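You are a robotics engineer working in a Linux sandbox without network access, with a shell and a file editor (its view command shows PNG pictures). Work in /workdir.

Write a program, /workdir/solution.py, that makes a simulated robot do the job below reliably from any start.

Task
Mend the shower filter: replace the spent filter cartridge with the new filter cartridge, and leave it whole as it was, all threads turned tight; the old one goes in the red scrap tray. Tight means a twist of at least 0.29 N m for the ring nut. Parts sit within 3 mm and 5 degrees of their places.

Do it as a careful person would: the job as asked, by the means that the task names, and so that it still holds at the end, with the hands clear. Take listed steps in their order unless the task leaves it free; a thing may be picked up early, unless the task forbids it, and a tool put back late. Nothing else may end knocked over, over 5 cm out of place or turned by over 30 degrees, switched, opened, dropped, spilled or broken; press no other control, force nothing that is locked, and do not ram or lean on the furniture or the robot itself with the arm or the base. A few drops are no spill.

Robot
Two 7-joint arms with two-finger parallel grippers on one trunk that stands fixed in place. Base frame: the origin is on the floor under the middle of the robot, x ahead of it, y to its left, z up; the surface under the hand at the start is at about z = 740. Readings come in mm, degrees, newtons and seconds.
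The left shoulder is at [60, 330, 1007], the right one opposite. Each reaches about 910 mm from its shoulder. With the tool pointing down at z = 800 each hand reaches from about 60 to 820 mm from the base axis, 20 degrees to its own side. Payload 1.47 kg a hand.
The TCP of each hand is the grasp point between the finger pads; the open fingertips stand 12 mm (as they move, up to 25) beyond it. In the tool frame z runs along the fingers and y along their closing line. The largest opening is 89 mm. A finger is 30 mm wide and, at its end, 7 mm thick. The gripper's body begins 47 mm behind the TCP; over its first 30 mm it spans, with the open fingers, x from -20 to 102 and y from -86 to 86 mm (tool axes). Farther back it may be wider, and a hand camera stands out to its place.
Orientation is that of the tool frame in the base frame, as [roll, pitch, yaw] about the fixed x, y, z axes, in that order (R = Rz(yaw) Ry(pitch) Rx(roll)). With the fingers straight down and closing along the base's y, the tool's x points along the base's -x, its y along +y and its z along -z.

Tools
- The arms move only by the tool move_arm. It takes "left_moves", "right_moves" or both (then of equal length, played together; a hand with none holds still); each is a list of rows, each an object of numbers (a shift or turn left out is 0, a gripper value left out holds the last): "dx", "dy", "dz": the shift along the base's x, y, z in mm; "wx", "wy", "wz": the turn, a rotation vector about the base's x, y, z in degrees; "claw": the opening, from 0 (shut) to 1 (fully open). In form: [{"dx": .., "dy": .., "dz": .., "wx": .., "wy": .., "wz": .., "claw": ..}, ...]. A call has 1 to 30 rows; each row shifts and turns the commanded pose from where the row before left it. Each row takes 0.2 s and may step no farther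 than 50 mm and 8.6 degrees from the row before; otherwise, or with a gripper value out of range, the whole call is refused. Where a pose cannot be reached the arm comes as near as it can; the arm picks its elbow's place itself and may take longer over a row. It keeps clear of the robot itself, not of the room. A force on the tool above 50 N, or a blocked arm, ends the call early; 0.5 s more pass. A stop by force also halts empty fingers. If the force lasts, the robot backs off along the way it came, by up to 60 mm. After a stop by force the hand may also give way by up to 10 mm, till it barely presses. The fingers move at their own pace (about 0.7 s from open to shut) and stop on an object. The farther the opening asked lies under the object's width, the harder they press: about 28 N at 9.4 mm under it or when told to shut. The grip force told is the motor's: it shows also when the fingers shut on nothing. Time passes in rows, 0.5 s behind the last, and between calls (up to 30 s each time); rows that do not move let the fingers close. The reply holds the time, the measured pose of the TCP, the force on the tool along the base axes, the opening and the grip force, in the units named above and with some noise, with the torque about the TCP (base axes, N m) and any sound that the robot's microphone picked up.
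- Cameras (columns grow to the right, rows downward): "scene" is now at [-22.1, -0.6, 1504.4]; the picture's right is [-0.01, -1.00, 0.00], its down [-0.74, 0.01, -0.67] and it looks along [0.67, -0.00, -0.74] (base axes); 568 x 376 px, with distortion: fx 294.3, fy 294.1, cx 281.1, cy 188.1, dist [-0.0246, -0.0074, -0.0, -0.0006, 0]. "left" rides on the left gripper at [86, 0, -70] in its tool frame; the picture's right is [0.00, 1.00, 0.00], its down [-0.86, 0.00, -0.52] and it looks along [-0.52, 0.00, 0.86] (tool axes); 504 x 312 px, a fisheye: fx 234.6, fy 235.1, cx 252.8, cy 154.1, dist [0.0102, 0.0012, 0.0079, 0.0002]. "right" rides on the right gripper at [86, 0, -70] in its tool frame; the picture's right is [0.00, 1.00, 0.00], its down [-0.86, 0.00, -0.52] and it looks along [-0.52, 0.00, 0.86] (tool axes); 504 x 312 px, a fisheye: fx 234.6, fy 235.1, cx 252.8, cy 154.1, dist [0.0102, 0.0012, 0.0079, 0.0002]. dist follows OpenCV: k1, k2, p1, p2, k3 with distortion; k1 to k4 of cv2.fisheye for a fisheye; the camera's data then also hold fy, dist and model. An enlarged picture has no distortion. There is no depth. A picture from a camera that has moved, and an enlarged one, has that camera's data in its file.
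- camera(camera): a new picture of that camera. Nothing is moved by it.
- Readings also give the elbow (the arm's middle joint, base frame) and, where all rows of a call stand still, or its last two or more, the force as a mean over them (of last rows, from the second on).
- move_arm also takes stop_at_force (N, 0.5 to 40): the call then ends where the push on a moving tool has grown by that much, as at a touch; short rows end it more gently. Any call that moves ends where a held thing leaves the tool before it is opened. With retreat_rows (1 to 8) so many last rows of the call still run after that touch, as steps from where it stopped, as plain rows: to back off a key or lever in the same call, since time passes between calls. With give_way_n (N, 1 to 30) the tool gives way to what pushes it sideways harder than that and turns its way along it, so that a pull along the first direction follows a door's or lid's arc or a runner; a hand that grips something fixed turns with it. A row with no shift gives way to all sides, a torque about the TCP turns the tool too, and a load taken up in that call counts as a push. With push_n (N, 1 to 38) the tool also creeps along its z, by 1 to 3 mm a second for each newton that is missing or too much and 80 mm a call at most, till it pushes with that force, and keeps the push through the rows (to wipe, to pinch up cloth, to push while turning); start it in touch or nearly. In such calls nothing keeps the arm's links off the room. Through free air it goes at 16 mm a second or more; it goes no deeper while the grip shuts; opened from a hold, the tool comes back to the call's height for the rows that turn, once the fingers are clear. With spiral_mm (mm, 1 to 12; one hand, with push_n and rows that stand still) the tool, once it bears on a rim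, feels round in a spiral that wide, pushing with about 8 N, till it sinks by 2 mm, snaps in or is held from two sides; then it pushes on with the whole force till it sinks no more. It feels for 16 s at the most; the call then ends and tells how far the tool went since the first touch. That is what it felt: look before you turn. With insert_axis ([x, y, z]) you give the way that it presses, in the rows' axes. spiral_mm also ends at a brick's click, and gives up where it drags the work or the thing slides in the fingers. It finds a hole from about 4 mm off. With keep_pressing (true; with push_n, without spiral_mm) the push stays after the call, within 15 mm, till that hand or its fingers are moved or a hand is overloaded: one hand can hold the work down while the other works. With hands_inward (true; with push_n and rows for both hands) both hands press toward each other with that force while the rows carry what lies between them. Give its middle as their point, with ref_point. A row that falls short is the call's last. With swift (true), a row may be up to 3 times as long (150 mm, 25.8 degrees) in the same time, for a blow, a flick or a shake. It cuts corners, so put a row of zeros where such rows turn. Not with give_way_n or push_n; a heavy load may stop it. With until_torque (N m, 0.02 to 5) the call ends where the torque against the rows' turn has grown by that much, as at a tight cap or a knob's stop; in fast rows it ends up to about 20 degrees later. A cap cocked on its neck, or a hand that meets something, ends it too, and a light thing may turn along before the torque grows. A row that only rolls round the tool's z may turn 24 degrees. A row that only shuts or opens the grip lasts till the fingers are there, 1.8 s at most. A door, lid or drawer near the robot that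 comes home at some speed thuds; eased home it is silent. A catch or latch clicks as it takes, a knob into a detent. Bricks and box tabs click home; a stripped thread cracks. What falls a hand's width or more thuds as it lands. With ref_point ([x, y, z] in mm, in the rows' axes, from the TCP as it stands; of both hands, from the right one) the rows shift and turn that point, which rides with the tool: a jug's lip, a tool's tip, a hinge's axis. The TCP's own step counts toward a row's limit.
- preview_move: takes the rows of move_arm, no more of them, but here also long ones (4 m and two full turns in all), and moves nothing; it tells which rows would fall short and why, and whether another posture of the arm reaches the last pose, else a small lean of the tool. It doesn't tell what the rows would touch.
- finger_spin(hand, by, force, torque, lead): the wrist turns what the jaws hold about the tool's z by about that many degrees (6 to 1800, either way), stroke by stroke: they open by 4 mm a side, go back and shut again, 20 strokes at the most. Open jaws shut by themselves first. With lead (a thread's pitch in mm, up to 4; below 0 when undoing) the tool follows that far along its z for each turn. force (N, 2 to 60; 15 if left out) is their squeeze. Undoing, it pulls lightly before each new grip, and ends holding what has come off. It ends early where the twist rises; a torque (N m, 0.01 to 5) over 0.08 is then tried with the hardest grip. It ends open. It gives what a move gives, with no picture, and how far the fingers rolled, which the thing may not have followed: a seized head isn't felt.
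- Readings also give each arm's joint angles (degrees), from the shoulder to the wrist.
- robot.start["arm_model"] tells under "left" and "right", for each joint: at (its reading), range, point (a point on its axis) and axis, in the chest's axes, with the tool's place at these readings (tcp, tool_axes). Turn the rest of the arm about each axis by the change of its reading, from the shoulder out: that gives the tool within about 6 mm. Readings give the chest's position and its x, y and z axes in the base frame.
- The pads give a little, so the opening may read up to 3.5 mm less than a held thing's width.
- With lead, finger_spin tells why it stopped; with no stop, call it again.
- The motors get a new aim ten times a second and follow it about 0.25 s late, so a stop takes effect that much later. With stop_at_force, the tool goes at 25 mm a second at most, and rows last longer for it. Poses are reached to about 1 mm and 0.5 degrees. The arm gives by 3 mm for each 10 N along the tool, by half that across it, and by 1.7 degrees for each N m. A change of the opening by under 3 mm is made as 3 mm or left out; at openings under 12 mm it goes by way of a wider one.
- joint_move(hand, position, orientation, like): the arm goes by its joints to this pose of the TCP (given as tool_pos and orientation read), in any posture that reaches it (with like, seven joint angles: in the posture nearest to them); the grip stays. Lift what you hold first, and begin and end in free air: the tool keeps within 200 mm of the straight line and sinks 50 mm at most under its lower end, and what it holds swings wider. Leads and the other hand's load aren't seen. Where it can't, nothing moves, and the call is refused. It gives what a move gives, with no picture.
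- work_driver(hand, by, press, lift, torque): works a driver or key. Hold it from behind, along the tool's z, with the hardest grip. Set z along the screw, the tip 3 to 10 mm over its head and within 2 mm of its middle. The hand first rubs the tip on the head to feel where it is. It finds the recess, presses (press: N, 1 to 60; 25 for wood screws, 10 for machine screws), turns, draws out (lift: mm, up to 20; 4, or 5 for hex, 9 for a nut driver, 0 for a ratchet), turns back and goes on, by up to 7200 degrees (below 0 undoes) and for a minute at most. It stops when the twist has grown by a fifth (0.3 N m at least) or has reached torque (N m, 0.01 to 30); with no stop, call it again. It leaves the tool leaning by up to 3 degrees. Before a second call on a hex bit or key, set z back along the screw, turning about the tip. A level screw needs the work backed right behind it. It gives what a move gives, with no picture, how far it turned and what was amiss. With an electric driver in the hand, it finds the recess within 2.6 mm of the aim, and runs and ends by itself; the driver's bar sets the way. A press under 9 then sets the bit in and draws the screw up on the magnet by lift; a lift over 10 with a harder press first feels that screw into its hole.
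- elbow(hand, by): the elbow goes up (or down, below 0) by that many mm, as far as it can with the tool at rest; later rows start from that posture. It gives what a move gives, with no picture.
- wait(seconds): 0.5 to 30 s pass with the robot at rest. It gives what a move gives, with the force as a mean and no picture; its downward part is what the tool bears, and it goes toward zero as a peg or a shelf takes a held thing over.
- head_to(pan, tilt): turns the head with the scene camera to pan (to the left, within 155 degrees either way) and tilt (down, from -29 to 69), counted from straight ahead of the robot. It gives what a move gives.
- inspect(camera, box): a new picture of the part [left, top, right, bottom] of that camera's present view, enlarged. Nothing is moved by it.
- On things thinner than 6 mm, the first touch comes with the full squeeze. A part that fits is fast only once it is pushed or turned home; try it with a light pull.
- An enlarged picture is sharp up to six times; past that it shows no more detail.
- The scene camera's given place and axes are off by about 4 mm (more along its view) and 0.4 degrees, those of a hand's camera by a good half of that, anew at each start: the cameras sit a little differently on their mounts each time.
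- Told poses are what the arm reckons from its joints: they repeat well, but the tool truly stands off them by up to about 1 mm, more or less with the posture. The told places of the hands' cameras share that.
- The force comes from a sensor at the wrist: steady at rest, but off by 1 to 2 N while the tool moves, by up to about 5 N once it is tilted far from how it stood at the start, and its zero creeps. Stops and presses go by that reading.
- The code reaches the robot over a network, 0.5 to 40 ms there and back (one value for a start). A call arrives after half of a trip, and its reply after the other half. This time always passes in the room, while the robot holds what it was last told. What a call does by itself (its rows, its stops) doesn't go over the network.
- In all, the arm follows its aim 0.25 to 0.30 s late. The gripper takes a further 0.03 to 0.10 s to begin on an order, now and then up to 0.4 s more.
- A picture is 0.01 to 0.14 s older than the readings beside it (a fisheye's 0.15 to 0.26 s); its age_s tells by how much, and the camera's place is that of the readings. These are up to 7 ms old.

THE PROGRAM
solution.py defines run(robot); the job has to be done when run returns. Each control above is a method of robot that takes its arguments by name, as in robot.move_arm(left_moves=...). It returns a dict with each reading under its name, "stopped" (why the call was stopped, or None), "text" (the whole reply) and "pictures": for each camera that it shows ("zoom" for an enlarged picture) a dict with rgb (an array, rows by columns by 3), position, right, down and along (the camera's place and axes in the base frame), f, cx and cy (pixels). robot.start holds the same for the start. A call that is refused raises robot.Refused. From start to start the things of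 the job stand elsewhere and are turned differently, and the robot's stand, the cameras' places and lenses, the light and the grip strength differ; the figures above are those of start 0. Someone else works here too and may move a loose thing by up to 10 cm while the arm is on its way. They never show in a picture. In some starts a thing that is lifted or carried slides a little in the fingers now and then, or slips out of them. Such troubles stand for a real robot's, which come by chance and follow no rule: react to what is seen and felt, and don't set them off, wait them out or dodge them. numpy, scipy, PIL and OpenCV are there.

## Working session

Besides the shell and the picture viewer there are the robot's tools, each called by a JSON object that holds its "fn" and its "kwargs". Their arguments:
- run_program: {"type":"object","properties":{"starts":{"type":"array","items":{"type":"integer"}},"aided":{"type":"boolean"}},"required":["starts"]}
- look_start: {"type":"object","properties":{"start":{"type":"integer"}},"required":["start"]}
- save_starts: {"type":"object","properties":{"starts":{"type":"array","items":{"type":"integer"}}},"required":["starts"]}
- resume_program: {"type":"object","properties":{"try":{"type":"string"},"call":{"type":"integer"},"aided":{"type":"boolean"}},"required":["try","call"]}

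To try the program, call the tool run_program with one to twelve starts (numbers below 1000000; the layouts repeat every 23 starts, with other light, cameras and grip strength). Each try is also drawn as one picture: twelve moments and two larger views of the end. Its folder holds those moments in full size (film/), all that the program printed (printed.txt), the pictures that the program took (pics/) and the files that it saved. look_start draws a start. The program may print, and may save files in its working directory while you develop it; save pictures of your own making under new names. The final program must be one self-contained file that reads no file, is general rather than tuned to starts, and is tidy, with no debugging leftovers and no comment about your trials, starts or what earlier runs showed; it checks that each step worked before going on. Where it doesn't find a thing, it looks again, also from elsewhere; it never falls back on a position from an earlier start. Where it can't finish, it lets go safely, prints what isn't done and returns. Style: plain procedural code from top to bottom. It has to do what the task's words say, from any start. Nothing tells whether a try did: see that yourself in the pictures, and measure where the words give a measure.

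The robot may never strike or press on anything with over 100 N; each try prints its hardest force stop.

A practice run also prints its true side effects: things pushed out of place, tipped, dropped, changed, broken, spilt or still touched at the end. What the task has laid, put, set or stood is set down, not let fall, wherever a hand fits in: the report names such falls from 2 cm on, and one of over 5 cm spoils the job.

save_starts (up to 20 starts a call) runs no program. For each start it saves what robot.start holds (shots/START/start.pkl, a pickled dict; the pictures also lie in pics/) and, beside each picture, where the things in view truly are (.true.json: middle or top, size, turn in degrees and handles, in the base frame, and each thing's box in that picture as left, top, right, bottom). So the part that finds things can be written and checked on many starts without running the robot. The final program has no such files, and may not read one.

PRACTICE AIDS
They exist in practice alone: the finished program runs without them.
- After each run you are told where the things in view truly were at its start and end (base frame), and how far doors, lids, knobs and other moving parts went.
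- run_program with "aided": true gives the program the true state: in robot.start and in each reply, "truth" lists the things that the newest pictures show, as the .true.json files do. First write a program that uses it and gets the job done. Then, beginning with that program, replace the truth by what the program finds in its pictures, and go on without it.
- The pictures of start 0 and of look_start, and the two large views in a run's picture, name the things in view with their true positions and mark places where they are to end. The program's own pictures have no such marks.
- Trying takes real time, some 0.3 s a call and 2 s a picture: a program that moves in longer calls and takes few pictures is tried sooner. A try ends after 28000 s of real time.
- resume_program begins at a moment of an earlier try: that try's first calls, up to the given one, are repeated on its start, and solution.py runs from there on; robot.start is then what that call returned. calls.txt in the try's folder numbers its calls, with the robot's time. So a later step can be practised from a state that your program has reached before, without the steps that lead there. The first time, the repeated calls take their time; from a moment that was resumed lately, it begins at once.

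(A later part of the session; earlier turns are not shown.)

```bash
cd /workdir && cat src/c_motion.py src/d_look.py
```

```text
# ---------------------------------------------------------------- moving the hands

def read_frame(job, hand):
    """The measured place and axes of the tool."""
    reply = job['reply']
    axes = Rotation.from_euler('xyz', reply[hand + '_orientation'], degrees=True).as_matrix()
    return np.array(reply[hand + '_tool_pos'], float), axes


def read_pose(job, hand):
    place, axes = read_frame(job, hand)
    heading = heading_of(axes[:, 1]) - 90
    return np.r_[place, heading, np.degrees(np.arctan2(axes[:, 2] @ level(heading), -axes[2, 2]))]


def read_width(job, hand):
    return job['reply'][hand + '_gripper_width']


def held_pose(job):
    place, axes = read_frame(job, job['held']['hand'])
    return place + axes @ job['held']['foot'], axes @ job['held']['axis']


def lose_hold(job):
    """Notes where the load left the fingers. It counts as lost till it is seen."""
    foot, axis = held_pose(job)
    for name in [job['held']['name']] + ['nut'] * int(job['held']['rider']):
        job['parts'][name] = dict(at='lost', foot=foot, axis=axis)
    job['held'] = None


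def play(job, hand, rows, **stops):
    """Plays rows. Returns False if one of the given stops ended them, and raises at any other trouble."""
    for first in range(0, len(rows), 30):
        job['reply'] = job['robot'].move_arm(**{hand + '_moves': rows[first:first + 30]}, **stops)
        stopped, held = job['reply']['stopped'], job['held']
        if held and ('left the tool' in (stopped or '') or read_width(job, hand) < held['width'] - 6):
            lose_hold(job)
            set_jaws(job, hand, held['width'] + GAPE)
            raise RuntimeError(f"the {PARTS[held['name']]['label']} slipped out of the fingers")
        if stopped and stops:
            return False
        if stopped or 'out of reach' in job['reply']['text']:
            raise RuntimeError(f"the {hand} hand did not get there ({stopped or 'out of reach'})")
    return True


def follow(job, hand, poses, mm=25.0, degrees=7.0, **stops):
    """Moves through the poses in rows of at most so many mm and degrees."""
    place, axes = read_frame(job, hand)
    rows = []
    for pose in poses:
        shift = pose[:3] - place
        turn = Rotation.from_matrix(tool_axes(pose) @ axes.T).as_rotvec(degrees=True)
        count = int(max(np.linalg.norm(shift) / mm, np.linalg.norm(turn) / degrees)) + 1
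        rows += [dict(zip(('dx', 'dy', 'dz', 'wx', 'wy', 'wz'), (np.r_[shift, turn] / count).tolist()))] * count
        place, axes = pose[:3], tool_axes(pose)
    return play(job, hand, rows + [{'dz': 0}], **stops)


def set_jaws(job, hand, width):
    play(job, hand, [{'claw': float(np.clip(width / 89, 0, 1))}, {'dz': 0}])


def obstacles(job, without=None):
    """The filter, the parts and the tray's rim, as upright cylinders: x, y, radius and the height of the top."""
    x, y, table = job['filter']
    things = [(x, y, 29, table + 32), (x, y, 24.5, table + 46), (x, y, 17, table + 53), (x, y, 5, table + 65),
              (x, y, 52, table + 7)]
    for side in (-1, 1):
        things += [(x, y + side * 42, 17, table + 29), (x, y + side * 46, 24, table + 10)]
    for name, part in job['parts'].items():
        if name != without and part['at'] != 'lost':
            radius, top = PARTS[name]['radius'], body_of(name, part['foot'], part['axis'])[:, 2].max()
            if part['at'] != 'filter':
                radius += 5
            elif name in ('old', 'new'):
                things.append((*part['foot'][:2], 7, top))
                top -= 13
            for z in np.linspace(0, PARTS[name]['height'], 1 if tilt_of(part['axis']) < 5 else 4):
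                things.append((*(part['foot'] + part['axis'] * z)[:2], radius, top))
    return np.vstack([things, job['rim']])


def side_gaps(points, things):
    return np.linalg.norm(points[:, None, :2] - things[:, :2], axis=-1) - things[:, 2]


def gaps_to(job, points, things):
    """How near the points come to each of the things and to the clutter."""
    things = np.vstack([things, job['clutter']])
    return np.maximum(side_gaps(points, things), points[:, 2:] - things[:, 3]).min(0)


def load_points(held, sag):
    """Points on the held part and on the nut, if that rides on it and hangs so far below, in the tool frame."""
    body = body_of(held['name'], held['foot'], held['axis'])
    return np.vstack([body, body_of('nut', held['foot'] - sag * held['axis'], held['axis'])]) if held['rider'] else body


def carried_points(job, hand):
    """Points on the hand and on what it holds, in the tool frame."""
    points = hand_points(read_width(job, hand))
    return np.vstack([points, load_points(job['held'], NUT_SAG)]) if job['held'] else points


def safe_height(job, pose, points, things):
    """The TCP's height at which these points pass over everything. An empty hand stays above all loose parts;
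    a load gets more room over tall things, as it may slide down on the way."""
    points, table = points @ tool_axes(pose).T + [pose[0], pose[1], 0], job['filter'][2]
    tops = np.where(side_gaps(points, things) < 14, things[:, 3], table).max(1)
    tops = tops + 12 * (tops > table + 40) if job['held'] else np.maximum(tops, table + 92)
    return np.max(tops + 18 - points[:, 2])


def drawn_in(job, hand, pose):
    """The pose, drawn toward the shoulder till the hand is in reach, with room to rise, and clear of the clutter."""
    pose, points = pose.copy(), carried_points(job, hand) @ tool_axes(pose).T
    while spare_reach(hand, pose) < 8 or side_gaps(points + pose[:3], job['clutter']).min(initial=np.inf) < 15:
        pose[:3] -= 5 * unit(pose[:3] - shoulder(hand))
    return pose


def travel(job, hand, goal):
    """Takes the hand to the goal, or as low over it as is safe. A load is kept low over what it passes."""
    start = read_pose(job, hand)
    twists = twist_of(hand, start), twist_of(hand, goal)
    count = 2 + int(max(np.linalg.norm(goal[:2] - start[:2]) / 15, abs(twists[1] - twists[0]) / 5,
                        abs(goal[4] - start[4]) / 5))
    poses = np.linspace(start, goal, count)
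    poses[:, 3] = twisted(hand, poses[:, :3], np.linspace(*twists, count))
    for pose in poses[1:-1]:
        pose[:] = drawn_in(job, hand, pose)
    points, things = carried_points(job, hand), obstacles(job, job['held'] and job['held']['name'])
    needed = np.array([safe_height(job, pose, points, things) for pose in poses])
    steps = abs(np.subtract.outer(range(count), range(count)))
    heights = (needed - 22 * np.maximum(steps - 1, 0)).max(1)
    if job['held']:
        poses[:, 2] = heights
    else:
        poses[:, 2] = np.maximum(poses[:, 2], heights)
    if poses[0, 2] > start[2] + 3:
        follow(job, hand, poses[:1] if spare_reach(hand, start) > 0 else [drawn_in(job, hand, poses[0])], mm=20)
    follow(job, hand, [*poses[1:], np.r_[goal[:2], max(goal[2], needed[-1]), goal[3:]]], mm=30 if job['held'] else 45)


def go_to_station(job, hand, bearing, twist):
    """Draws the empty hand back and holds it high near its shoulder, with the elbow up and the wrist bent."""
    pose = read_pose(job, hand)
    out = (pose[:3] - shoulder(hand)) * [1, 1, 0]
    if np.linalg.norm(out) > 560 or pose[2] < 1000:
        travel(job, hand, np.r_[shoulder(hand) + unit(out) * min(500, np.linalg.norm(out)) + UP * 10, pose[3:]])
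    pose = np.r_[shoulder(hand) + 330 * level(bearing) + UP * 55, bearing + SIDE[hand] * twist, 0]
    orientation = Rotation.from_matrix(tool_axes(pose)).as_euler('xyz', degrees=True)
    job['reply'] = job['robot'].joint_move(hand=hand, position=pose[:3].tolist(), orientation=orientation.tolist(),
                                           like=[float(-SIDE[hand] * bearing), -29, 0, 129, 0, 80, float(twist - 180)])


def park(job, hand):
    if hand not in job['parked']:
        go_to_station(job, hand, 30.0 * SIDE[hand], 45)
        job['parked'].add(hand)


def park_both(job):
    for hand in SIDE:
        park(job, hand)


def approach(job, hand, goal):
    """Brings the empty hand over the goal with the other one out of the way. Wide turns are made at a station."""
    park(job, 'left' if hand == 'right' else 'right')
    now, joints = read_pose(job, hand), job['reply'][hand + '_joint angles']
    if (hand in job['parked'] or abs(twist_of(hand, now) - twist_of(hand, goal)) > 100 or now[4] * goal[4] < -100
            or abs(joints[2]) > 20 or joints[5] < 3):
        go_to_station(job, hand, heading_of(goal[:3] - shoulder(hand)), twist_of(hand, goal))
        job['parked'].discard(hand)
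    travel(job, hand, goal)


# ---------------------------------------------------------------- choosing grips

def strain(job, hand, pose, points, things):
    """How awkward a pose is for the arm and how close it comes to things; infinite where it will not do."""
    twist = twist_of(hand, pose)
    outward, spare = abs(wrap(twist if pose[4] > 0 else twist - 180)), spare_reach(hand, pose)
    wrist_straight = outward < 19 and abs(pose[4]) + spare / 10 > 36
    if spare < 12 or abs(pose[4]) > 58 or not 10 < twist < 350 or wrist_straight:
        return np.inf
    points = points @ tool_axes(pose).T + pose[:3]
    gaps = gaps_to(job, points, things)
    if gaps.min() < 2.5 or points[:, 2].min() < job['filter'][2] + 1:
        return np.inf
    crowding = np.sum(ramp(np.sort(gaps)[:4], 22, 0) ** 2)
    return (25 * crowding + 25 * ramp(spare, 70, 0) + 8 * ramp(outward, 35, 10) + abs(wrap(twist - 45)) / 15
            + job['dice'].uniform(0, 6 * job['setbacks']))


def grip_width(name, hold):
    """A part is held across its axis, so far over its foot, or by its ends where the hold is None."""
    return PARTS[name]['height'] if hold is None else 2 * PARTS[name]['radius']


def jaw_points(width):
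    return np.vstack([hand_points(width + GAPE), hand_points(width)])


def grip_pose(name, part, heading, lean, hold):
    """The pose at which the pads close on the part, with their corners over its underside. A part that stands on
    its head is taken a little short, so that the corners also clear the side it is laid on."""
    if hold is None:
        point = middle_of(name, part['foot'], part['axis']) - (PARTS[name]['radius'] - 7) * level(heading)
    else:
        point = part['foot'] + part['axis'] * hold - 3 * np.sign(lean) * level(heading) * (part['axis'][2] < -0.9)
    pose = np.r_[point, heading, lean]
    axes = tool_axes(pose)
    underside = body_of(name, part['foot'], part['axis'])[:, 2].min()
    pose[2] = max(pose[2], underside + 2.8 + 10 * abs(axes[2, 2]) + 15 * abs(axes[2, 0]))
    pose[:3] -= axes[:, 2] * (finger_tip(grip_width(name, hold)) - 10)
    return pose


def nut_rides(job):
    """Whether the nut is round the dome, so that it comes along on the dome's flange."""
    dome, nut = job['parts']['dome'], job['parts']['nut']
    off = middle_of('nut', nut['foot'], nut['axis']) - middle_of('dome', dome['foot'], dome['axis'])
    return abs(off @ dome['axis']) < 54 and np.linalg.norm(np.cross(off, dome['axis'])) < 12


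def with_rider(job, name):
    return ['dome', 'nut'] if name == 'dome' and nut_rides(job) else [name]


def in_tool(job, name, hold, place, axes):
    """The part as a tool at that place and with those axes would hold it. The pads centre it and square it up."""
    part = job['parts'][name]
    middle = (middle_of(name, part['foot'], part['axis']) - place) @ axes * [1, 0, 1]
    axis = unit(part['axis'] @ axes * ([0, 1, 0] if hold is None else [1, 0, 1]))
    return dict(name=name, foot=middle - axis * PARTS[name]['height'] / 2, axis=axis, by_ends=hold is None,
                width=grip_width(name, hold), rider=len(with_rider(job, name)) > 1)


def grips(job, hand, name):
    """The ways for this hand to take the part, as (cost, pose, hold), best first."""
    part, things, holds = job['parts'][name], obstacles(job, name), PARTS[name]['holds']
    along, standing = heading_of(part['axis']), abs(part['axis'][2]) > 0.985
    if standing:
        headings = twisted(hand, part['foot'], np.r_[23:114:10, 247:338:10])
        leans = (45, 35, 25, 10) if part['axis'][2] > 0 else (45, 40, -45)
    else:
        headings, leans = (along, along + 180), (-50, -45, -38, -25, -12, 0, 12, 25, 38, 45, 50)
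    ways = [(hold, headings, leans, 12 * rank) for rank, hold in enumerate(holds)]
    if abs(part['axis'][2]) < 0.3:
        ways += [(hold, along + np.array([-15, 15, 165, 195]), leans, 70) for hold in holds]
        if PARTS[name]['height'] < 80:
            ways += [(None, (along - 90 + skew, along + 90 + skew), (25, 10, 40, 0), 100 + 3 * abs(skew))
                     for skew in (0, -11, 11)]
    found = []
    for hold, headings, leans, extra in ways:
        points = jaw_points(grip_width(name, hold))
        for heading, lean in itertools.product(headings, leans):
            pose = grip_pose(name, part, heading, lean, hold)
            cost = strain(job, hand, pose, points, things) + extra + standing * abs(abs(lean) - 37) / 2
            if np.isfinite(cost):
                found.append((cost, pose, hold))
    return sorted(found, key=lambda option: option[0])


def is_raised(job, place):
    return place[2] > job['filter'][2] + 20


def lay_pose(held, place, heading, pitch):
    """The pose at which the held part rests on place, with its axis pitched that far from upright along the heading."""
    lean = 20 if held['by_ends'] else wrap(np.degrees(np.arctan2(-held['axis'][0], -held['axis'][2])) - pitch)
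    pose = np.r_[place, heading, lean]
    body = load_points(held, 0) @ tool_axes(pose).T
    pose[:3] -= [*body[:, :2].mean(0), body[:, 2].min()]
    return pose


def lay_options(job, hand, held, start, places):
    """The ways to set the held part down from the pose start, as (cost, pose, place, pitch), best first.
    Off the filter, one that is hard to right may be laid down: across the arm's line, where it is easy to take."""
    things, points = obstacles(job, held['name']), jaw_points(held['width'])
    found = []
    for (place, extra), pitch in itertools.product(places, (0, 90, -90)):
        twists = np.arange(23, 114, 10)
        if (is_raised(job, place) if pitch else held['by_ends']):
            continue
        if pitch and len(places) > 1:
            twists = twists[:2] if held['by_ends'] else twists[6:9]
        for twist in twists if twist_of(hand, start) < 180 else 360 - twists:
            pose = lay_pose(held, place, twisted(hand, place, twist), pitch)
            way = np.linalg.norm(pose[:2] - start[:2]) / 15 + abs(twist_of(hand, pose) - twist_of(hand, start)) / 20
            cost = strain(job, hand, pose, points, things) + extra + way + abs(pitch)
            if np.isfinite(cost):
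                found.append((cost, pose, place, pitch))
    return sorted(found, key=lambda option: option[0])


def plan_move(job, name, places):
    """The best hand, grip pose and hold for bringing the part to one of the places; None if there is none."""
    best, lowest = None, np.inf
    for hand in SIDE:
< truncated lines 308-326 >
...or hand in SIDE], 0)
    costs = 60 * ramp(room, 120, 50) + from_filter / 20 + 30 * ramp(from_arms, 680, 800)
    costs[(room < 55) | (from_filter < 175)] = np.inf
    chosen = []
    while len(chosen) < 6 and np.isfinite(costs.min()):
        chosen.append((spots[costs.argmin()], costs.min()))
        costs[np.linalg.norm(spots - chosen[-1][0], axis=1) < 60] = np.inf
    return chosen


def plan_shove(job, name):
    """How shut fingers can best shove a part toward the open table: the hand, its first and its last pose; or None."""
    part, others, everything = job['parts'][name], obstacles(job, name), obstacles(job)
    body, points = body_of(name, part['foot'], part['axis']), hand_points(0)
    middle, core = body.mean(0), part['foot'] + np.outer(np.linspace(0, PARTS[name]['height'], 7), part['axis'])
    toward = unit([500, middle[1] / 2, middle[2]] - middle)
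    best, lowest = None, np.inf
    for way in level(heading_of(part['axis']) + np.arange(0, 360, 30)):
        gaps = [gaps_to(job, core + along * way, others).min() - PARTS[name]['radius'] for along in range(0, 26, 5)]
        jam = max(min(gaps[0], 0) - min(gaps), 0)
        if jam > 6 or way @ toward < -0.5:
            continue
        for hand, twist, lean, gap, aside in itertools.product(
                SIDE, range(23, 340, 35), (10, 25, 45), (20, 35, 50), (0, -8, 8, -16, 16)):
            tip = middle + way * (np.min((body - middle) @ way) - gap) + aside * np.cross(way, UP)
            first = np.r_[tip, twisted(hand, tip, twist), lean]
            first[:3] -= tool_axes(first)[:, 2] * finger_tip(0)
            first[2] = job['filter'][2] + 10 - np.min(points @ tool_axes(first)[2])
            last = first + [*way * (gap + 30), 0, 0]
            cost = lean + gap + 3 * abs(aside) + 30 * jam - 150 * way @ toward
            cost += strain(job, hand, first, points, everything)
            if cost < lowest:
                cost += np.mean([strain(job, hand, pose, points, others) for pose in np.linspace(first, last, 5)[1:]])
            if cost < lowest:
                best, lowest = (hand, first, last), cost
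    return best


# ---------------------------------------------------------------- looking

def camera_frame(job, camera):
    return (np.zeros(3), np.eye(3)) if camera == 'scene' else read_frame(job, camera)


def camera_mounts(job):
    """Each camera's place, axes and lens: the scene camera's in the base frame, the others' in the tool frame."""
    mounts = {}
    for camera, pic in job['reply']['pictures'].items():
        place, axes = camera_frame(job, camera)
        mounts[camera] = dict(eye=(pic['position'] - place) @ axes, f=pic['f'], centre=np.array([pic['cx'], pic['cy']]),
                              axes=axes.T @ np.column_stack([pic['right'], pic['down'], pic['along']]),
                              size=np.array(pic['rgb'].shape[1::-1]), error=np.zeros(3), gain=white_balance(pic['rgb']))
    return mounts


def zoom(job, camera, point, radius):
    """An enlarged picture of what lies within that radius of the point. Its scale is in pixels to the mm there."""
    mount, (place, axes) = job['mounts'][camera], camera_frame(job, camera)
    d = ((point - place) @ axes - mount['eye']) @ mount['axes']
    angle = np.arctan2(np.hypot(*d[:2]), d[2])
    pixel = mount['centre'] + mount['f'] * unit(d[:2]) * (np.tan(angle) if camera == 'scene' else angle)
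    half = np.clip(mount['f'] * radius / np.linalg.norm(d), 30, mount['size'][1] / 2 - 2)
    pixel = np.clip(pixel, half, mount['size'] - half - 1)
    box = np.r_[pixel - half, pixel + half].astype(int).tolist()
    pic = job['robot'].inspect(camera=camera, box=box)['pictures']['zoom']
    return dict(rgb=cv2.GaussianBlur(np.asarray(pic['rgb'], np.float32), (0, 0), 0.8) * mount['gain'],
                f=pic['f'], centre=np.array([pic['cx'], pic['cy']]), scale=pic['f'] / np.linalg.norm(d),
                eye=pic['position'] + axes @ mount['error'],
                axes=np.column_stack([pic['right'], pic['down'], pic['along']]))


def measure(job, camera, name, foot, axis, reach=(9, 9), give=(0.15, 0.15), least=0.27):
    """Measures a part that is about where it is thought to be. Returns its foot and axis, or None if it is not there.
    The dome's bands do not show from its end, so such a view changes nothing."""
    size = np.hypot(PARTS[name]['radius'], PARTS[name]['height'] / 2)
    pic = zoom(job, camera, middle_of(name, foot, axis), size + max(reach) / 2 + 10)
    if name == 'dome' and np.linalg.norm(np.cross(pic['eye'] - foot, axis)) < 60:
        return foot, axis
    seen, foot, axis = recognise(pic, name, foot, axis, reach, give)
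    if seen < least:
        return None
    return right_way_round(pic, name, foot, axis) if job['parts'][name]['at'] == 'table' else (foot, axis)


def note_part(job, name, foot, axis):
    """Notes a part's pose, and whether that is on the filter, in the tray or on the table.
    A cartridge that seems to float over the table stands on its spigot."""
    foot = foot + UP * max(job['filter'][2] - body_of(name, foot, axis)[:, 2].min(), 0)
    middle, at = middle_of(name, foot, axis), 'table'
    if np.linalg.norm((middle - job['filter'])[:2]) < 25 and middle[2] > job['filter'][2] + 40:
        at = 'filter'
    elif len(job['rim']) and cv2.pointPolygonTest(np.float32(job['rim'][:, :2]), middle[:2].tolist(), True) > 12:
        at = 'tray'
    elif name in ('old', 'new') and tilt_of(axis) < 8 and 7 < foot[2] - job['filter'][2] < 13:
        foot, axis = foot + CARTRIDGE_BODY * axis, -axis
    job['parts'][name] = dict(at=at, foot=foot, axis=axis)


def look_at(job, hand, name):
    part = job['parts'][name]
    found = measure(job, hand, name, part['foot'], part['axis'])
    if not found:
        part['at'] = 'lost'
        raise RuntimeError(f"the {PARTS[name]['label']} is not where it was")
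    note_part(job, name, *found)


def hover_over(job, hand, point, height):
    """Brings the empty hand to where its camera sees the point well."""
    pose = np.r_[point[:2], job['filter'][2] + height, twisted(hand, point, 50), 15]
    pose[:3] -= level(pose[3]) * 0.6 * max(height - 180, 0)
    approach(job, hand, drawn_in(job, hand, pose))


def nearer_hand(point):
    return 'left' if point[1] > 0 else 'right'


def scene_pictures(job):
    park_both(job)
    return [zoom(job, 'scene', np.array([640.0, y, TABLE_GUESS]), 290) for y in (-200, 200)]


def seat_of(job, name):
    return job['filter'] + UP * PARTS[name]['seat']


def place_filter(job, place):
    job['filter'] = place
    for name in ('old', 'strainer', 'dome', 'nut'):
        job['parts'][name] = dict(at='filter', foot=seat_of(job, name), axis=UP)


def find_filter(job):
    """Finds the filter by the green, brown and blue that its near side shows one above the other."""
    pics = scene_pictures(job)
    stacked = np.prod([cv2.GaussianBlur(top_view(pics, name, TABLE_GUESS + height), (0, 0), 4)
                       for name, height in (('strainer', 125), ('old', 95), ('nut', 45))], 0)
    if stacked.max() < 0.005:
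        raise RuntimeError('the filter was not found')
    place_filter(job, np.r_[GRID.reshape(-1, 2)[stacked.argmax()] + [PARTS['old']['radius'], 0], TABLE_GUESS])
    map_clutter(job, pics)


def measure_filter(job):
    """Measures the strainer from several sides. That gives the filter's place and each camera's error."""
    by_scene = measure(job, 'scene', 'strainer', seat_of(job, 'strainer'), UP, (30, 30), RIGID, 0.6)
    if by_scene:
        place_filter(job, np.r_[by_scene[0][:2], TABLE_GUESS])
    equations, values = [], []
    for hand in sorted(SIDE, key=lambda hand: SIDE[hand] * job['filter'][1]):
        for twist, lean in ((25, 40), (45, 15), (85, 30), (50, 35)):
            pose = drawn_in(job, hand, np.r_[job['filter'] + UP * 195, twisted(hand, job['filter'], twist), lean])
            if np.linalg.norm((pose[:3] - job['filter'])[:2]) < 40:
                approach(job, hand, pose)
                found = measure(job, hand, 'strainer', seat_of(job, 'strainer'), UP, (21, 21), RIGID, 0.6)
                if found:
                    turned = -read_frame(job, hand)[1]
                    equations.append(np.hstack([np.eye(3), turned * (hand == 'left'), turned * (hand == 'right')]))
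                    values.append(found[0] - UP * PARTS['strainer']['seat'])
                    place_filter(job, values[-1])
    small_errors = 0.12 * np.eye(9)[3:]
    solution = np.linalg.pinv(np.vstack([*equations, small_errors])) @ np.r_[np.ravel(values), np.zeros(6)]
    if len(values) < 3 or abs(np.array(equations) @ solution - values).max() > 3:
        raise RuntimeError('the filter could not be measured')
    place_filter(job, solution[:3])
    job['mounts']['left']['error'] += solution[3:6]
    job['mounts']['right']['error'] += solution[6:]
    if by_scene:
        off, ray = seat_of(job, 'strainer') - by_scene[0], unit(by_scene[0] - job['mounts']['scene']['eye'])
        job['mounts']['scene']['error'] += off - ray * (off @ ray)


def find_tray(job, pics):
    """Finds the red tray, which stands where it shows both at the table's height and at that of its rim."""
    table = job['filter'][2]
    red = np.minimum(top_view(pics, 'tray', table), top_view(pics, 'tray', table + 24))
    filled = cv2.blur(red, (41, 41))
    if filled.max() < 0.3:
        raise RuntimeError('the scrap tray was not found')
    near = np.linalg.norm(GRID - GRID.reshape(-1, 2)[filled.argmax()], axis=-1) < 115
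    corners = cv2.boxPoints(cv2.minAreaRect(np.float32(GRID[near & (cv2.medianBlur(red, 3) > 0.5)])))
    rim = np.linspace(corners, np.roll(corners, -1, 0), 10, endpoint=False, axis=1).reshape(-1, 2)
    job['tray'] = np.r_[corners.mean(0), table + 4]
    job['rim'] = np.array([(*point, 6, table + 27) for point in rim])


def map_clutter(job, pics):
    """Notes the big things that cover the table in every picture, but for the tray and the filter, as tall posts."""
    covered = top_view(pics, 'clutter', job['filter'][2]) > 0.5
    covered &= np.linalg.norm(GRID - job['filter'][:2], axis=-1) > 75
    covered = cv2.morphologyEx(cv2.medianBlur(covered.astype(np.uint8), 9), cv2.MORPH_OPEN, disc(14))
    job['open'] = job['open'] | (cv2.erode(covered, disc(5)) == 0)
    outlines = cv2.findContours(np.uint8(~job['open']), cv2.RETR_EXTERNAL, cv2.CHAIN_APPROX_NONE)[0]
    job['clutter'] = np.array([(*GRID[row, column], 7, job['filter'][2] + 280)
                               for line in outlines for column, row in line[::4, 0]]).reshape(-1, 4)


def colour_peaks(job, pics, name):
    """The few points in reach on the open table at which the part's colour shows most."""
    height = job['filter'][2] + 22
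    in_reach = np.linalg.norm(abs(GRID) - shoulder('left')[:2], axis=-1) < 900
    strength = cv2.GaussianBlur(top_view(pics, name, height) * (job['open'] & in_reach), (0, 0), 4)
    peaks = []
    while len(peaks) < 7 and strength.max() > 0.02:
        peaks.append(np.r_[GRID.reshape(-1, 2)[strength.argmax()], height])
        strength[np.linalg.norm(GRID - peaks[-1][:2], axis=-1) < 45] = 0
    return peaks


def identify(job, pic, name, hint):
    """Tries the ways in which a part may rest near the line of sight to the hint. Returns the best as fit does.
    Where a part that stands and one that lies would look alike, it is taken to stand."""
    part, table, eye = PARTS[name], job['filter'][2], pic['eye']
    colours, shifts, half = part_colours(pic, name), shift_grid((48, 48), 3.0, np.eye(3)), part['height'] / 2
    standing = [(UP, half), (UP, part['seat'] + half)] + [(-UP, half)] * (name == 'nut')
    lying = [(level(heading), part['radius']) for heading in np.arange(0.0, 360, 15)]
    fits = []
    for ways, give, bonus in ((standing, RIGID, 0.05), (lying, (0.1, 0.1), 0)):
        matches = []
        for axis, height in ways:
            middle = eye + (hint - eye) * (table + height - eye[2]) / (hint[2] - eye[2])
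            matches.append(match(pic, colours, name, middle - axis * half, axis, shifts, 2.0))
        for _, *start in sorted(matches, key=lambda found: -found[0])[:3]:
            seen, foot, axis = fit(pic, colours, name, *start, give)
            fits.append((seen + bonus - 0.2 * ramp(abs(tilt_of(axis) - tilt_of(start[1])), 6, 20), seen, foot, axis))
    _, seen, foot, axis = best_of(fits)
    lowest, ray = body_of(name, foot, axis)[:, 2].min(), foot - eye
    on_filter = np.linalg.norm((foot - job['filter'])[:2]) < 30 and lowest > table + part['seat'] / 2
    shift = ray * (table + part['seat'] * on_filter - lowest) / ray[2]
    if not on_filter:
        foot, axis = right_way_round(pic, name, foot, axis)
    return seen, foot + shift, axis


def search(job, camera, pics, name):
    """Looks closely at where a part was last, at its seat and where its colour shows. Returns whether it was found.
    The spent cartridge has to show more clearly than the others, as the tray's edges look brown too."""
    part, finds = job['parts'][name], []
    last = middle_of(name, part['foot'], part['axis'])
    hints = [last]
    if part['at'] == 'lost':
        hints = [np.r_[last[:2], job['filter'][2] + 22], middle_of(name, seat_of(job, name), UP)]
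    for hint in hints + colour_peaks(job, pics, name):
        pic = zoom(job, camera, hint, 95)
        seen, foot, axis = identify(job, pic, name, hint)
        moved = middle_of(name, foot, axis) - last
        if part['at'] != 'lost':
            moved = np.cross(moved, unit(last - pic['eye']))
        unmoved = np.linalg.norm(moved) < 9 and abs(axis @ part['axis']) > 0.9
        if seen > (0.47 if name == 'old' else 0.34):
            finds.append((seen, part['foot'], part['axis']) if unmoved else (seen, foot, axis))
            if seen > 0.65 or unmoved and name != 'dome':
                break
    if finds:
        note_part(job, name, *best_of(finds)[1:])
    return bool(finds)


def find_part(job, pics, name):
    """Finds a loose part with the scene camera or, if it is hidden from that, with the hands' cameras."""
    part = job['parts'][name]
    park_both(job)
    if search(job, 'scene', pics, name):
        return
    part['at'] = 'lost'
    for point, hand in itertools.product((part['foot'], job['filter'] + [60, 0, 0]), SIDE):
        hover_over(job, hand, point, 280)
        if search(job, hand, [zoom(job, hand, np.r_[point[:2], job['filter'][2]], 300)], name):
            return
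    raise RuntimeError(f"the {PARTS[name]['label']} was not found")


def take_stock(job):
    """Finds the tray, the clutter and every part that is not on the filter."""
    pics = scene_pictures(job)
    find_tray(job, pics)
    map_clutter(job, pics)
    for name in PARTS:
        if job['parts'][name]['at'] != 'filter':
            find_part(job, pics, name)
            if job['parts'][name]['at'] == 'filter':
                hover_over(job, nearer_hand(job['filter']), job['filter'], 180)
                look_at(job, nearer_hand(job['filter']), name)
```

```bash
cd /workdir && cat src/e_task.py; cat dev/build.py
```

```text
# ---------------------------------------------------------------- taking and setting down

def pick_up(job, name, hand, pose, hold):
    """Grips the part and lifts it clear. Returns False, with nothing done, if it is found elsewhere than planned."""
    planned, label, width = job['parts'][name], PARTS[name]['label'], grip_width(name, hold)
    approach(job, hand, pose)
    set_jaws(job, hand, width + GAPE)
    look_at(job, hand, name)
    for closer in (False, True):
        found = closer and measure(job, hand, name, job['parts'][name]['foot'], job['parts'][name]['axis'])
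        if found:
            note_part(job, name, *found)
        part = job['parts'][name]
        if np.linalg.norm(part['foot'] - planned['foot']) > 9 or part['axis'] @ planned['axis'] < 0.985:
            return False
        heading = pose[3]
        if abs(planned['axis'][2]) < 0.9:
            heading += wrap(heading_of(part['axis']) - heading_of(planned['axis']))
        goal = grip_pose(name, part, heading, pose[4], hold)
        over = np.r_[goal[:2], read_pose(job, hand)[2], goal[3:]]
        if not follow(job, hand, [over, goal], mm=5, stop_at_force=7):
            raise RuntimeError(f'the fingers met something on their way to the {label}')
    set_jaws(job, hand, width - 14)
    if abs(read_width(job, hand) - width + 0.5) > 4:
        set_jaws(job, hand, width + GAPE)
        raise RuntimeError(f'the {label} is not between the fingers')
    job['held'] = dict(in_tool(job, name, hold, *read_frame(job, hand)), hand=hand, tries=0)
    for gone in with_rider(job, name):
        job['parts'][gone]['at'] = 'lost'
    start = read_pose(job, hand)
    if not lift_clear(job, hand):
        if name in ('dome', 'nut') and planned['at'] == 'filter':
            job['thread'] = 'engaged'
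        lower(job, hand, start, 2)
        let_go(job, hand)
        raise RuntimeError(f'the {label} did not come off')
    return True


def lift_clear(job, hand):
    """Lifts the held part over what is under it, gently at first. Returns False if something holds it back."""
    pose = read_pose(job, hand)
    rise = max(safe_height(job, pose, carried_points(job, hand), obstacles(job)) - pose[2], 0)
    return (follow(job, hand, [raised(pose, min(rise, 15))], mm=1.2, stop_at_force=15)
            and follow(job, hand, [raised(pose, rise)], mm=5, stop_at_force=12))


def check_hold(job, hand):
    """Measures how the part sits in the fingers, as it may have slid. It can only have turned about the pads."""
    held, (place, axes) = job['held'], read_frame(job, hand)
    found = not held['by_ends'] and measure(job, hand, held['name'], *held_pose(job), (3, 36), (0.15, 0.001))
    if found:
        foot, axis = (found[0] - place) @ axes, unit(found[1] @ axes * [1, 0, 1])
        pads = [0, 0, finger_tip(held['width']) - 10]
        shift = np.cross(pads - foot, axis) - np.cross(pads - held['foot'], held['axis'])
        if axis @ held['axis'] > 0.97 or abs(shift[1]) < 8:
            held.update(foot=foot, axis=axis)


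def lower(job, hand, pose, slack):
    """Lowers the held part till it touches. Returns whether it went as deep as the pose, but for the slack."""
    for force in (3.5, 6, 9):
        follow(job, hand, [raised(pose, -15)], mm=2, stop_at_force=force)
        if read_pose(job, hand)[2] < pose[2] + slack:
            return True
    return False


def let_go(job, hand):
    """Opens the fingers, rises and looks how the part was left."""
    name, width = job['held']['name'], job['held']['width']
    lose_hold(job)
    set_jaws(job, hand, width + GAPE)
    note_part(job, name, job['parts'][name]['foot'], job['parts'][name]['axis'])
    pose = read_pose(job, hand)
    pose[2] = max(pose[2] + 40, safe_height(job, pose, carried_points(job, hand), obstacles(job)))
    follow(job, hand, [pose], mm=15)
    look_at(job, hand, name)
    if name == 'dome' and job['parts']['strainer']['at'] == 'filter':
        job['parts']['strainer']['at'] = 'lost'


def set_down(job, places):
    """Carries the held part to the best of the places and sets it down there."""
    hand, held, label = job['held']['hand'], job['held'], PARTS[job['held']['name']]['label']
    check_hold(job, hand)
    options = lay_options(job, hand, held, read_pose(job, hand), places)
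    if not options:
        raise RuntimeError(f'the {label} cannot be set down as it is held')
    _, pose, place, pitch = options[0]
    for aside in [(0, 0)] * 3 + [(1.5, 0), (-1.5, 0), (0, 1.5), (0, -1.5)]:
        travel(job, hand, pose)
        check_hold(job, hand)
        pose = lay_pose(held, place + [*aside, 0], pose[3], pitch)
        if abs(pose[4] - read_pose(job, hand)[4]) > 4:
            continue
        for _ in range(2):
            follow(job, hand, [np.r_[pose[:2], read_pose(job, hand)[2], pose[3:]]])
        if lower(job, hand, pose, 2 if is_raised(job, place) else 7) or not lift_clear(job, hand):
            return let_go(job, hand)
    raise RuntimeError(f'the {label} did not go down')


def put_aside(job):
    """Gets a part that could not be placed out of the fingers: on a free spot, or else as it hangs."""
    hand, held = job['held']['hand'], job['held']
    spots = free_spots(job, held['name'])
    held['tries'] += 1
    lift_clear(job, hand)
    if held['tries'] == 1:
        return set_down(job, spots)
    if held['tries'] == 2 and spots:
        pose = read_pose(job, hand)
        spot = min((place for place, _ in spots), key=lambda place: np.linalg.norm(place - shoulder(hand)))
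        travel(job, hand, drawn_in(job, hand, np.r_[spot, twisted(hand, spot, twist_of(hand, pose)), pose[4]]))
    follow(job, hand, [raised(read_pose(job, hand), -200)], mm=3, stop_at_force=5)
    let_go(job, hand)


def move_part(job, name, places):
    """Tries to bring a part to one of the places. Returns False if no hand can."""
    plan = plan_move(job, name, places)
    if plan and pick_up(job, name, *plan):
        set_down(job, places)
    return plan is not None


def shove(job, name):
    """Shoves a part that no hand can grip a little way toward the open table."""
    plan = job['parts'][name]['at'] == 'table' and plan_shove(job, name)
    job['parts'][name]['at'] = 'lost'
    if not plan:
        raise RuntimeError(f"no hand can take the {PARTS[name]['label']}")
    hand, first, last = plan
    approach(job, hand, first)
    set_jaws(job, hand, 0)
    if not follow(job, hand, [first], mm=5, stop_at_force=7):
        raise RuntimeError(f"the fingers met something on their way to the {PARTS[name]['label']}")
    follow(job, hand, [last], mm=3, stop_at_force=7)
    follow(job, hand, [first])


def put_on_table(job, name):
    """Stands a part on a free spot; one that cannot be righted in one go is laid so that it can be next time.
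    If no hand can take it, a loose part that is in the way is taken away, or else it is shoved."""
    parts, spots = job['parts'], free_spots(job, name)
    if move_part(job, name, spots):
        return
    for other in PARTS:
        if other != name and parts[other]['at'] == 'table' and not (other == 'nut' and nut_rides(job)):
            gone = {key: dict(parts[key], at='lost') for key in with_rider(job, other)}
            away = [spot for spot in free_spots(job, other) if np.linalg.norm(spot[0] - parts[name]['foot']) > 220]
            if plan_move(dict(job, parts=parts | gone), name, spots) and move_part(job, other, away):
                return
    shove(job, name)


# ---------------------------------------------------------------- the ring nut

def nut_pose(job, heading):
    part = dict(foot=np.r_[job['filter'][:2], job['parts']['nut']['foot'][2]], axis=UP)
    return grip_pose('nut', part, heading, 45, PARTS['nut']['holds'][0])


def plan_swing(job):
    """The hand and the range of headings, counterclockwise, in which it can swing the nut the farthest."""
    things, points = obstacles(job, 'nut'), jaw_points(NUT_WIDTH)
    best, score = None, 30
    for hand in SIDE:
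        for twists, bonus in ((range(23, 94, 5), 10), (range(337, 266, -5), 0)):
            run_of = []
            for twist in twists:
                pose = nut_pose(job, twisted(hand, job['filter'], twist))
                run_of = run_of + [pose[3]] if np.isfinite(strain(job, hand, pose, points, things)) else []
                value = 5 * len(run_of) + bonus + spare_reach(hand, pose) / 20 if len(run_of) > 7 else 0
                if value > score:
                    best, score = (hand, min(run_of), max(run_of)), value
    return best


def swing(job, hand, end, degrees=8, **stops):
    """Swings the hand about the filter's axis to that heading."""
    start = end + wrap(read_pose(job, hand)[3] - end)
    headings = np.linspace(start, end, int(abs(end - start) / (degrees - 0.3)) + 2)[1:]
    follow(job, hand, [nut_pose(job, heading) for heading in headings], degrees=degrees, **stops)


def reach_for_nut(job, hand, heading):
    approach(job, hand, nut_pose(job, heading))
    set_jaws(job, hand, NUT_WIDTH + GAPE)
    if not follow(job, hand, [nut_pose(job, heading)], mm=5, stop_at_force=7):
        raise RuntimeError('the fingers met something on their way to the ring nut')


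def grip_nut(job, hand):
    follow(job, hand, [nut_pose(job, read_pose(job, hand)[3])])
    set_jaws(job, hand, NUT_WIDTH - 14)
    if abs(read_width(job, hand) - NUT_WIDTH + 0.5) > 3:
        raise RuntimeError('the ring nut is not between the fingers')


def wind_nut(job, angle):
    """Keeps track of the nut's height on the thread."""
    nut = job['parts']['nut']
    nut['foot'] = np.r_[nut['foot'][:2], max(nut['foot'][2] + PITCH * angle / 360, seat_of(job, 'nut')[2])]


def unscrew(job, hand, first, last):
    """Undoes the nut stroke by stroke till it follows a light pull."""
    reach_for_nut(job, hand, first)
    job['thread'] = 'engaged'
    for _ in range(int(10 * 360 / (last - first))):
        grip_nut(job, hand)
        swing(job, hand, last)
        wind_nut(job, last - first)
        before = read_pose(job, hand)[2]
        play(job, hand, [{'dz': 1.8}, {'dz': 1.8}, {'dz': 0}])
        if read_pose(job, hand)[2] > before + 2.2:
            job['thread'] = 'free'
            return
        set_jaws(job, hand, NUT_WIDTH + GAPE)
        swing(job, hand, first)
    raise RuntimeError('the ring nut did not come free')


def read_twist(job, hand):
    """The torque about the filter's axis. It rattles in a hard grip, so this is an upper value of many readings."""
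    values = []
    for rows in (1, 2, 3) * 4:
        play(job, hand, [{'dz': 0}] * rows)
        arm = (read_frame(job, hand)[0] - job['filter']) / 1000
        values.append(job['reply'][hand + '_ft_torque'][2] + np.cross(arm, job['reply'][hand + '_wrist_force'])[2])
    return sorted(values)[-3]


def nip_up(job, hand, heading):
    """Turns the nut on from that heading in small steps, till it bears twice the twist asked for. Returns whether
    it got tight; the pads may slip before that, but not under one and a half times the twist.
    The sensor's zero changes with the heading, so it is first read with open fingers at both ends of the way."""
    steps, zeros, most = 11, [], 0
    for end in (heading - 3 * steps, heading):
        swing(job, hand, end)
        zeros.append(read_twist(job, hand))
    grip_nut(job, hand)
    for zero in np.linspace(zeros[1], zeros[0], steps + 1)[1:]:
        pivot = (job['filter'] - read_frame(job, hand)[0]) * [1, 1, 0]
        play(job, hand, [{'wz': -1}] * 3 + [{'dz': 0}], ref_point=pivot.tolist())
        most = max(most, read_twist(job, hand) - zero)
        if most > 2.1 * TIGHT:
            break
    set_jaws(job, hand, NUT_WIDTH + GAPE)
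    return most > 1.5 * TIGHT


def screw_on(job, hand, first, last):
    """Does the nut up stroke by stroke till it resists right from a stroke's beginning, and then nips it up."""
    reach_for_nut(job, hand, last)
    job['thread'] = 'engaged'
    deadline = job['reply']['time_s'] + 1500
    while job['reply']['time_s'] < deadline:
        grip_nut(job, hand)
        swing(job, hand, first, 3, until_torque=0.22)
        turned = wrap(last - read_pose(job, hand)[3])
        wind_nut(job, -turned)
        set_jaws(job, hand, NUT_WIDTH + GAPE)
        if turned < 15 and nip_up(job, hand, last):
            job['thread'] = 'tight'
            return
        swing(job, hand, last)
    raise RuntimeError('the ring nut did not get tight')


def work_nut(job, action):
    """Unscrews the nut or screws it on, first clearing the way of a new cartridge that stands in it."""
    plan = plan_swing(job)
    if plan is None and job['parts']['new']['at'] == 'table':
        return put_on_table(job, 'new')
    if plan is None:
        raise RuntimeError('there is no room to turn the ring nut')
    job['main'] = hand = plan[0]
    try:
        action(job, *plan)
    finally:
        if abs(read_width(job, hand) - NUT_WIDTH) < 12:
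            set_jaws(job, hand, NUT_WIDTH + GAPE)
    hover_over(job, hand, job['filter'], 180)
    look_at(job, hand, 'nut')
    if job['thread'] == 'tight' and not is_seated(job, 'nut'):
        raise RuntimeError('the ring nut got tight before it was down')


# ---------------------------------------------------------------- the job

def is_seated(job, name):
    part = job['parts'][name]
    off = part['foot'] - seat_of(job, name)
    return (part['at'] == 'filter' and np.hypot(*off[:2]) < 2.8 and tilt_of(part['axis']) < 5
            and -3 < off[2] < 2.8 + THREAD_LENGTH * (name == 'nut' and job['thread'] != 'tight'))


def next_step(job):
    """Does the first thing that is not yet as it should be. Returns False when there is none."""
    parts = job['parts']
    built = 0
    while built < len(BUILD_ORDER) and is_seated(job, BUILD_ORDER[built]):
        built += 1
    in_the_way = [name for name in ['old'] + BUILD_ORDER[built:] if parts[name]['at'] == 'filter']
    if 'nut' in in_the_way and job['thread'] != 'free':
        work_nut(job, unscrew)
    elif 'dome' in in_the_way and nut_rides(job):
        put_on_table(job, 'dome')
    elif in_the_way and in_the_way[-1] != 'old':
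        put_on_table(job, in_the_way[-1])
    elif parts['old']['at'] != 'tray':
        if not move_part(job, 'old', [(job['tray'], 0)]):
            put_on_table(job, 'old')
    elif built < len(BUILD_ORDER):
        name = BUILD_ORDER[built]
        place = seat_of(job, name) + UP * THREAD_LENGTH * (name == 'nut')
        if tilt_of(parts[name]['axis']) > 10 or not move_part(job, name, [(place, 0)]):
            put_on_table(job, name)
    elif job['thread'] != 'tight':
        work_nut(job, screw_on)
    else:
        return False
    return True


def work(job):
    """Takes step after step. After a setback it frees its hands, finds all parts again and goes on from there."""
    for step in range(80):
        if job['setbacks'] > 24:
            break
        try:
            if job['held']:
                put_aside(job)
            if step < 70 and job['setbacks'] < 20 and job['reply']['time_s'] < 7000:
                if not job['measured']:
                    find_filter(job)
                    measure_filter(job)
                    job['measured'] = True
                take_stock(job)
                if next_step(job):
                    continue
            park_both(job)
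            break
        except (RuntimeError, ValueError, cv2.error, job['robot'].Refused) as trouble:
            print(f'Setback: {trouble}.')
            job['setbacks'] += 1


def report(job):
    undone = [f"the {PARTS[name]['label']} is not in its place" for name in BUILD_ORDER if not is_seated(job, name)]
    if job['parts']['old']['at'] != 'tray':
        undone.append('the spent cartridge is not in the scrap tray')
    if job['thread'] != 'tight':
        undone.append('the ring nut is not tight')
    print(f"Not done: {'; '.join(undone)}." if undone else 'Done: the cartridge is replaced and the ring nut is tight.')


def run(robot):
    unseen = {name: dict(at='lost', foot=np.array([500.0, 0.0, TABLE_GUESS]), axis=UP) for name in PARTS}
    job = dict(robot=robot, reply=robot.start, parts=unseen, held=None, thread='tight', main='right', parked=set(),
               filter=np.array([2000.0, 0.0, TABLE_GUESS]), measured=False, tray=None, rim=np.zeros((0, 4)),
               clutter=np.zeros((0, 4)), open=False, setbacks=0, dice=np.random.default_rng(0))
    job['mounts'] = camera_mounts(job)
    work(job)
    report(job)
"""build.py final | build.py dev [extra code or file] [run call]"""
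import sys, os, glob, pickle, base64, zlib, ast
os.chdir('/workdir')
s = ''.join(open(f).read() for f in sorted(glob.glob('src/*.py')))
print(len(s.split('\n')), 'lines')
if sys.argv[1] != 'final':
    extra = sys.argv[2] if len(sys.argv) > 2 else ''
    if extra.endswith('.py'): extra = open('dev/'+extra).read()
    snap = None
    if len(sys.argv) > 3:
        snaps = pickle.load(open('runs/%s/snaps.pkl' % sys.argv[3], 'rb'))
        snap = int(sys.argv[4]), base64.b64encode(zlib.compress(pickle.dumps(snaps[int(sys.argv[4])]))).decode()
    s += '\nEXTRA = %r\nSNAP = %r\n' % (extra, snap) + open('dev/wrap.py').read()
ast.parse(s); open('solution.py', 'w').write(s)
```

```bash
cd /workdir && cat dev/wrap.py; sed -n 300,330p src/c_motion.py; awk 'length>120 {print FILENAME": "FNR}' src/*.py; python3 dev/build.py dev "" 052_start58 329; grep -n "== stock" runs/052_start58/printed.txt | head -20
```

```text
# ---- practice wrapper
import sys, traceback, pickle, time, base64, copy, zlib
np.set_printoptions(precision=1, suppress=True, linewidth=200)
NAMES = dict(old='spent filter cartridge', new='new filter cartridge', strainer='strainer ring', dome='clear filter dome', nut='ring nut')
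D = dict(truth={}, recs=[], n=0, last={}, job=None, calls=0, snaps={}, slips=0, slip=None, seen=0)
SLIP = dict(p=0, most=0, names=NAMES)
def _note(r):
    t = r.get('truth') or []
    t = t['things'] if isinstance(t, dict) else t
    D['last'] = {x['name']: x for x in t}
    D['truth'].update(D['last'])
def _vs(name, foot, axis):
    t = D['last'].get(NAMES[name])
    if not t: return ''
    return '| true %s tilt %s' % (t['centre'], t['tilt']) + ('' if foot is None else ' err %s' % (middle_of(name, foot, axis)-t['centre']))
class Spy:
    def __init__(s, robot): s.r = robot; s.start = robot.start; s.Refused = robot.Refused
    def inspect(s, **k):
        D['calls'] += 1
        r = s.r.inspect(**k); _note(r); D['n'] += 1
        job = D['job']; cam = k['camera']
        D['recs'].append(dict(n=D['n'], camera=cam, truth=D['last'], t=job['reply']['time_s'], error=job['mounts'][cam]['error'].copy(), gain=job['mounts'][cam]['gain'], point=D['point'],
            frame=None if cam == 'scene' else read_frame(job, cam), width=None if cam == 'scene' else read_width(job, cam), held=job['held'] and dict(job['held']),
            parts={k: dict(v) for k, v in job['parts'].items()}, filter=job['filter'].copy()))
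        return r
    def move_arm(s, **k):
        h = 'left' if 'left_moves' in k else 'right'; rows = k[h+'_moves']; job = D['job']
        if D['slip'] is not None and job['held'] and len(k) == 1 and len(rows) > 6:
            i = int(D['slip']*(len(rows)-4)); D['slip'] = None; D['slips'] += 1; w = job['held']['width']
            rows = [dict(x) for x in rows[:i+3]]; rows[i]['claw'] = (w+10)/89
            rr = s.r.move_arm(**{h+'_moves': rows}); D['calls'] += 1
            print('   MADE SLIP'); return dict(rr, stopped='the held thing left the tool')
        D['calls'] += 1
        r = s.r.move_arm(**k)
        extra = [l for l in r['text'].split('\n') if not l.startswith(('left_','right_','time_s','chest','head pan','left joints','right joints','stops so far')) and 'as was asked' not in l]
        if extra: print('      t=%.0f'%r['time_s'], h, r[h+'_tool_pos'], 'F', r[h+'_wrist_force'], [e[:110] for e in extra])
        return r
    def __getattr__(s, k):
        f = getattr(s.r, k)
        def g(**kw):
            r = f(**kw); D['calls'] += 1
            if r['stopped']: print('      ', k, r['stopped'])
            return r
        return g
_mounts, _zoom = camera_mounts, zoom
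def camera_mounts(job):
    D['job'] = job
    return _mounts(job)
def zoom(job, camera, point, radius):
    D['point'] = point
    return _zoom(job, camera, point, radius)
def _logged(f, show=lambda *a: ''):
    def g(job, *a, **k):
        print('%s t=%.0f' % (f.__name__, job['reply']['time_s']), show(job, *a))
        return f(job, *a, **k)
    return g
pick_up = _logged(pick_up, lambda job, n, h, p, hold: f'{n} {h} {p} twist {twist_of(h,p):.0f} hold {hold}')
lower = _logged(lower, lambda job, h, p, s: f'{p} twist {twist_of(h,p):.0f} now {read_pose(job,h)} held {job["held"]["foot"]} {job["held"]["rider"]}')
let_go = _logged(let_go, lambda job, h: f'{read_pose(job,h)}')
put_aside = _logged(put_aside)
_ps = plan_shove
def plan_shove(job, n):
    p = _ps(job, n); print('shove', n, p); return p
unscrew = _logged(unscrew, lambda job, h, a, b: f'{h} {a:.0f} {b:.0f}')
screw_on = _logged(screw_on, lambda job, h, a, b: f'{h} {a:.0f} {b:.0f}')
nip_up = _logged(nip_up, lambda job, *a: f"{job['parts']['nut']['foot']}")
_sd = set_down
def set_down(job, *a):
    if D['slips'] < SLIP['most'] and job['held']['name'] in SLIP['names'] and D['rng'].random() < SLIP['p']: D['slip'] = SLIP.get('at', D['rng'].random())
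    try: return _sd(job, *a)
    finally: D['slip'] = None
_rt = read_twist
def read_twist(job, hand):
    v = _rt(job, hand); print('   twist %.2f at %.1f' % (v, read_pose(job, hand)[3])); return v
_measure, _recognise, _identify, _stock = measure, recognise, identify, take_stock
def recognise(*a):
    out = _recognise(*a); D['seen'] = out[0]; return out
def measure(job, hand, name, foot, axis, *a, **k):
    out = _measure(job, hand, name, foot, axis, *a, **k)
    D['recs'][-1].update(name=name, foot=foot, axis=axis, out=out, args=a)
    print('   #%d %s %s seen %.2f' % (D['n'], hand[0], name, D['seen']), 'None' if out is None else '%s tilt %.1f moved %s' % (out[0], tilt_of(out[1]), out[0]-foot), _vs(name, *(out or (None, None))))
    return out
def identify(job, pic, name, hint):
    out = _identify(job, pic, name, hint); D['recs'][-1].update(ident=name, hint=hint, out=out[1:], seen=out[0])
    print('   #%d %s ident %s at %s seen %.2f %s tilt %.0f head %.0f' % (D['n'], D['recs'][-1]['camera'][0], name, hint.round(), out[0], out[1], tilt_of(out[2]), heading_of(out[2])), _vs(name, *out[1:]))
    return out
def take_stock(job):
    D['snaps'][D['calls']] = copy.deepcopy({k: v for k, v in job.items() if k not in ('robot', 'reply')})
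    print('== stock call %d t=%.0f' % (D['calls'], job['reply']['time_s']), job['thread'])
    _stock(job); print('   tray', job['tray'], D['truth'].get('scrap', {}).get('top', ''), {k: v['at'] for k, v in job['parts'].items()})
_mf = measure_filter
def measure_filter(job):
    print('rough filter', job['filter']); _mf(job)
    print('filter', job['filter'], 'errors', *[job['mounts'][c]['error'] for c in ('left', 'right', 'scene')])
_work = work
def work(job):
    D['rng'] = np.random.default_rng(int(abs(job['reply']['left_tool_pos'][0])*10)+SLIP.get('seed', 0))
    return _work(job)
exec(EXTRA)
_run = run
def run(robot):
    out = sys.stdout; sys.stdout = open('log.txt', 'w'); t0 = time.process_time()
    _note(robot.start)
    try:
        if SNAP:
            D['calls'] = SNAP[0]
            D['job'] = job = dict(pickle.loads(zlib.decompress(base64.b64decode(SNAP[1]))), robot=Spy(robot), reply=robot.start); job['setbacks'] = 0
            work(job); report(job)
        else: _run(Spy(robot))
    except BaseException as e: traceback.print_exc(file=sys.stdout); print('EXC', repr(e), file=out)
    pickle.dump(D['recs'], open('recs.pkl', 'wb')); pickle.dump(D['snaps'], open('snaps.pkl', 'wb'))
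    sys.stdout.close(); sys.stdout = out
    for line in open('log.txt'):
        if line.startswith(('Setback', 'Done', 'Not done', '   MADE')): print(line.strip()[:100])
    print('END t=%.0f cpu=%.0f made slips=%d' % (D['job']['reply']['time_s'], time.process_time()-t0, D['slips']))
                found.append((cost, pose, place, pitch))
    return sorted(found, key=lambda option: option[0])


def plan_move(job, name, places):
    """The best hand, grip pose and hold for bringing the part to one of the places; None if there is none."""
    best, lowest = None, np.inf
    for hand in SIDE:
        tried = set()
        for cost, pose, hold in grips(job, hand, name):
            kind = pose[4], hold, twist_of(hand, pose) < 180
            cost += 10 * (hand != job['main'])
            if kind not in tried and cost < lowest:
                tried.add(kind)
                held = in_tool(job, name, hold, pose[:3], tool_axes(pose))
                lays = lay_options(job, hand, held, pose, places)
                if lays and cost + lays[0][0] < lowest:
                    best, lowest = (hand, pose, hold), cost + lays[0][0]
    return best


def free_spots(job, name):
    """A few places on the table with room around them and in reach of both hands, as (place, cost)."""
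    spots = np.array([(x, y, job['filter'][2]) for x in range(430, 660, 20) for y in range(-300, 301, 20)], float)
    room = side_gaps(spots, np.vstack([obstacles(job, name), job['clutter']])).min(1)
    from_filter = np.linalg.norm(spots - job['filter'], axis=1)
    from_arms = np.max([np.linalg.norm((spots - shoulder(hand))[:, :2], axis=1) for hand in SIDE], 0)
    costs = 60 * ramp(room, 120, 50) + from_filter / 20 + 30 * ramp(from_arms, 680, 800)
    costs[(room < 55) | (from_filter < 175)] = np.inf
    chosen = []
    while len(chosen) < 6 and np.isfinite(costs.min()):
1338 lines
```

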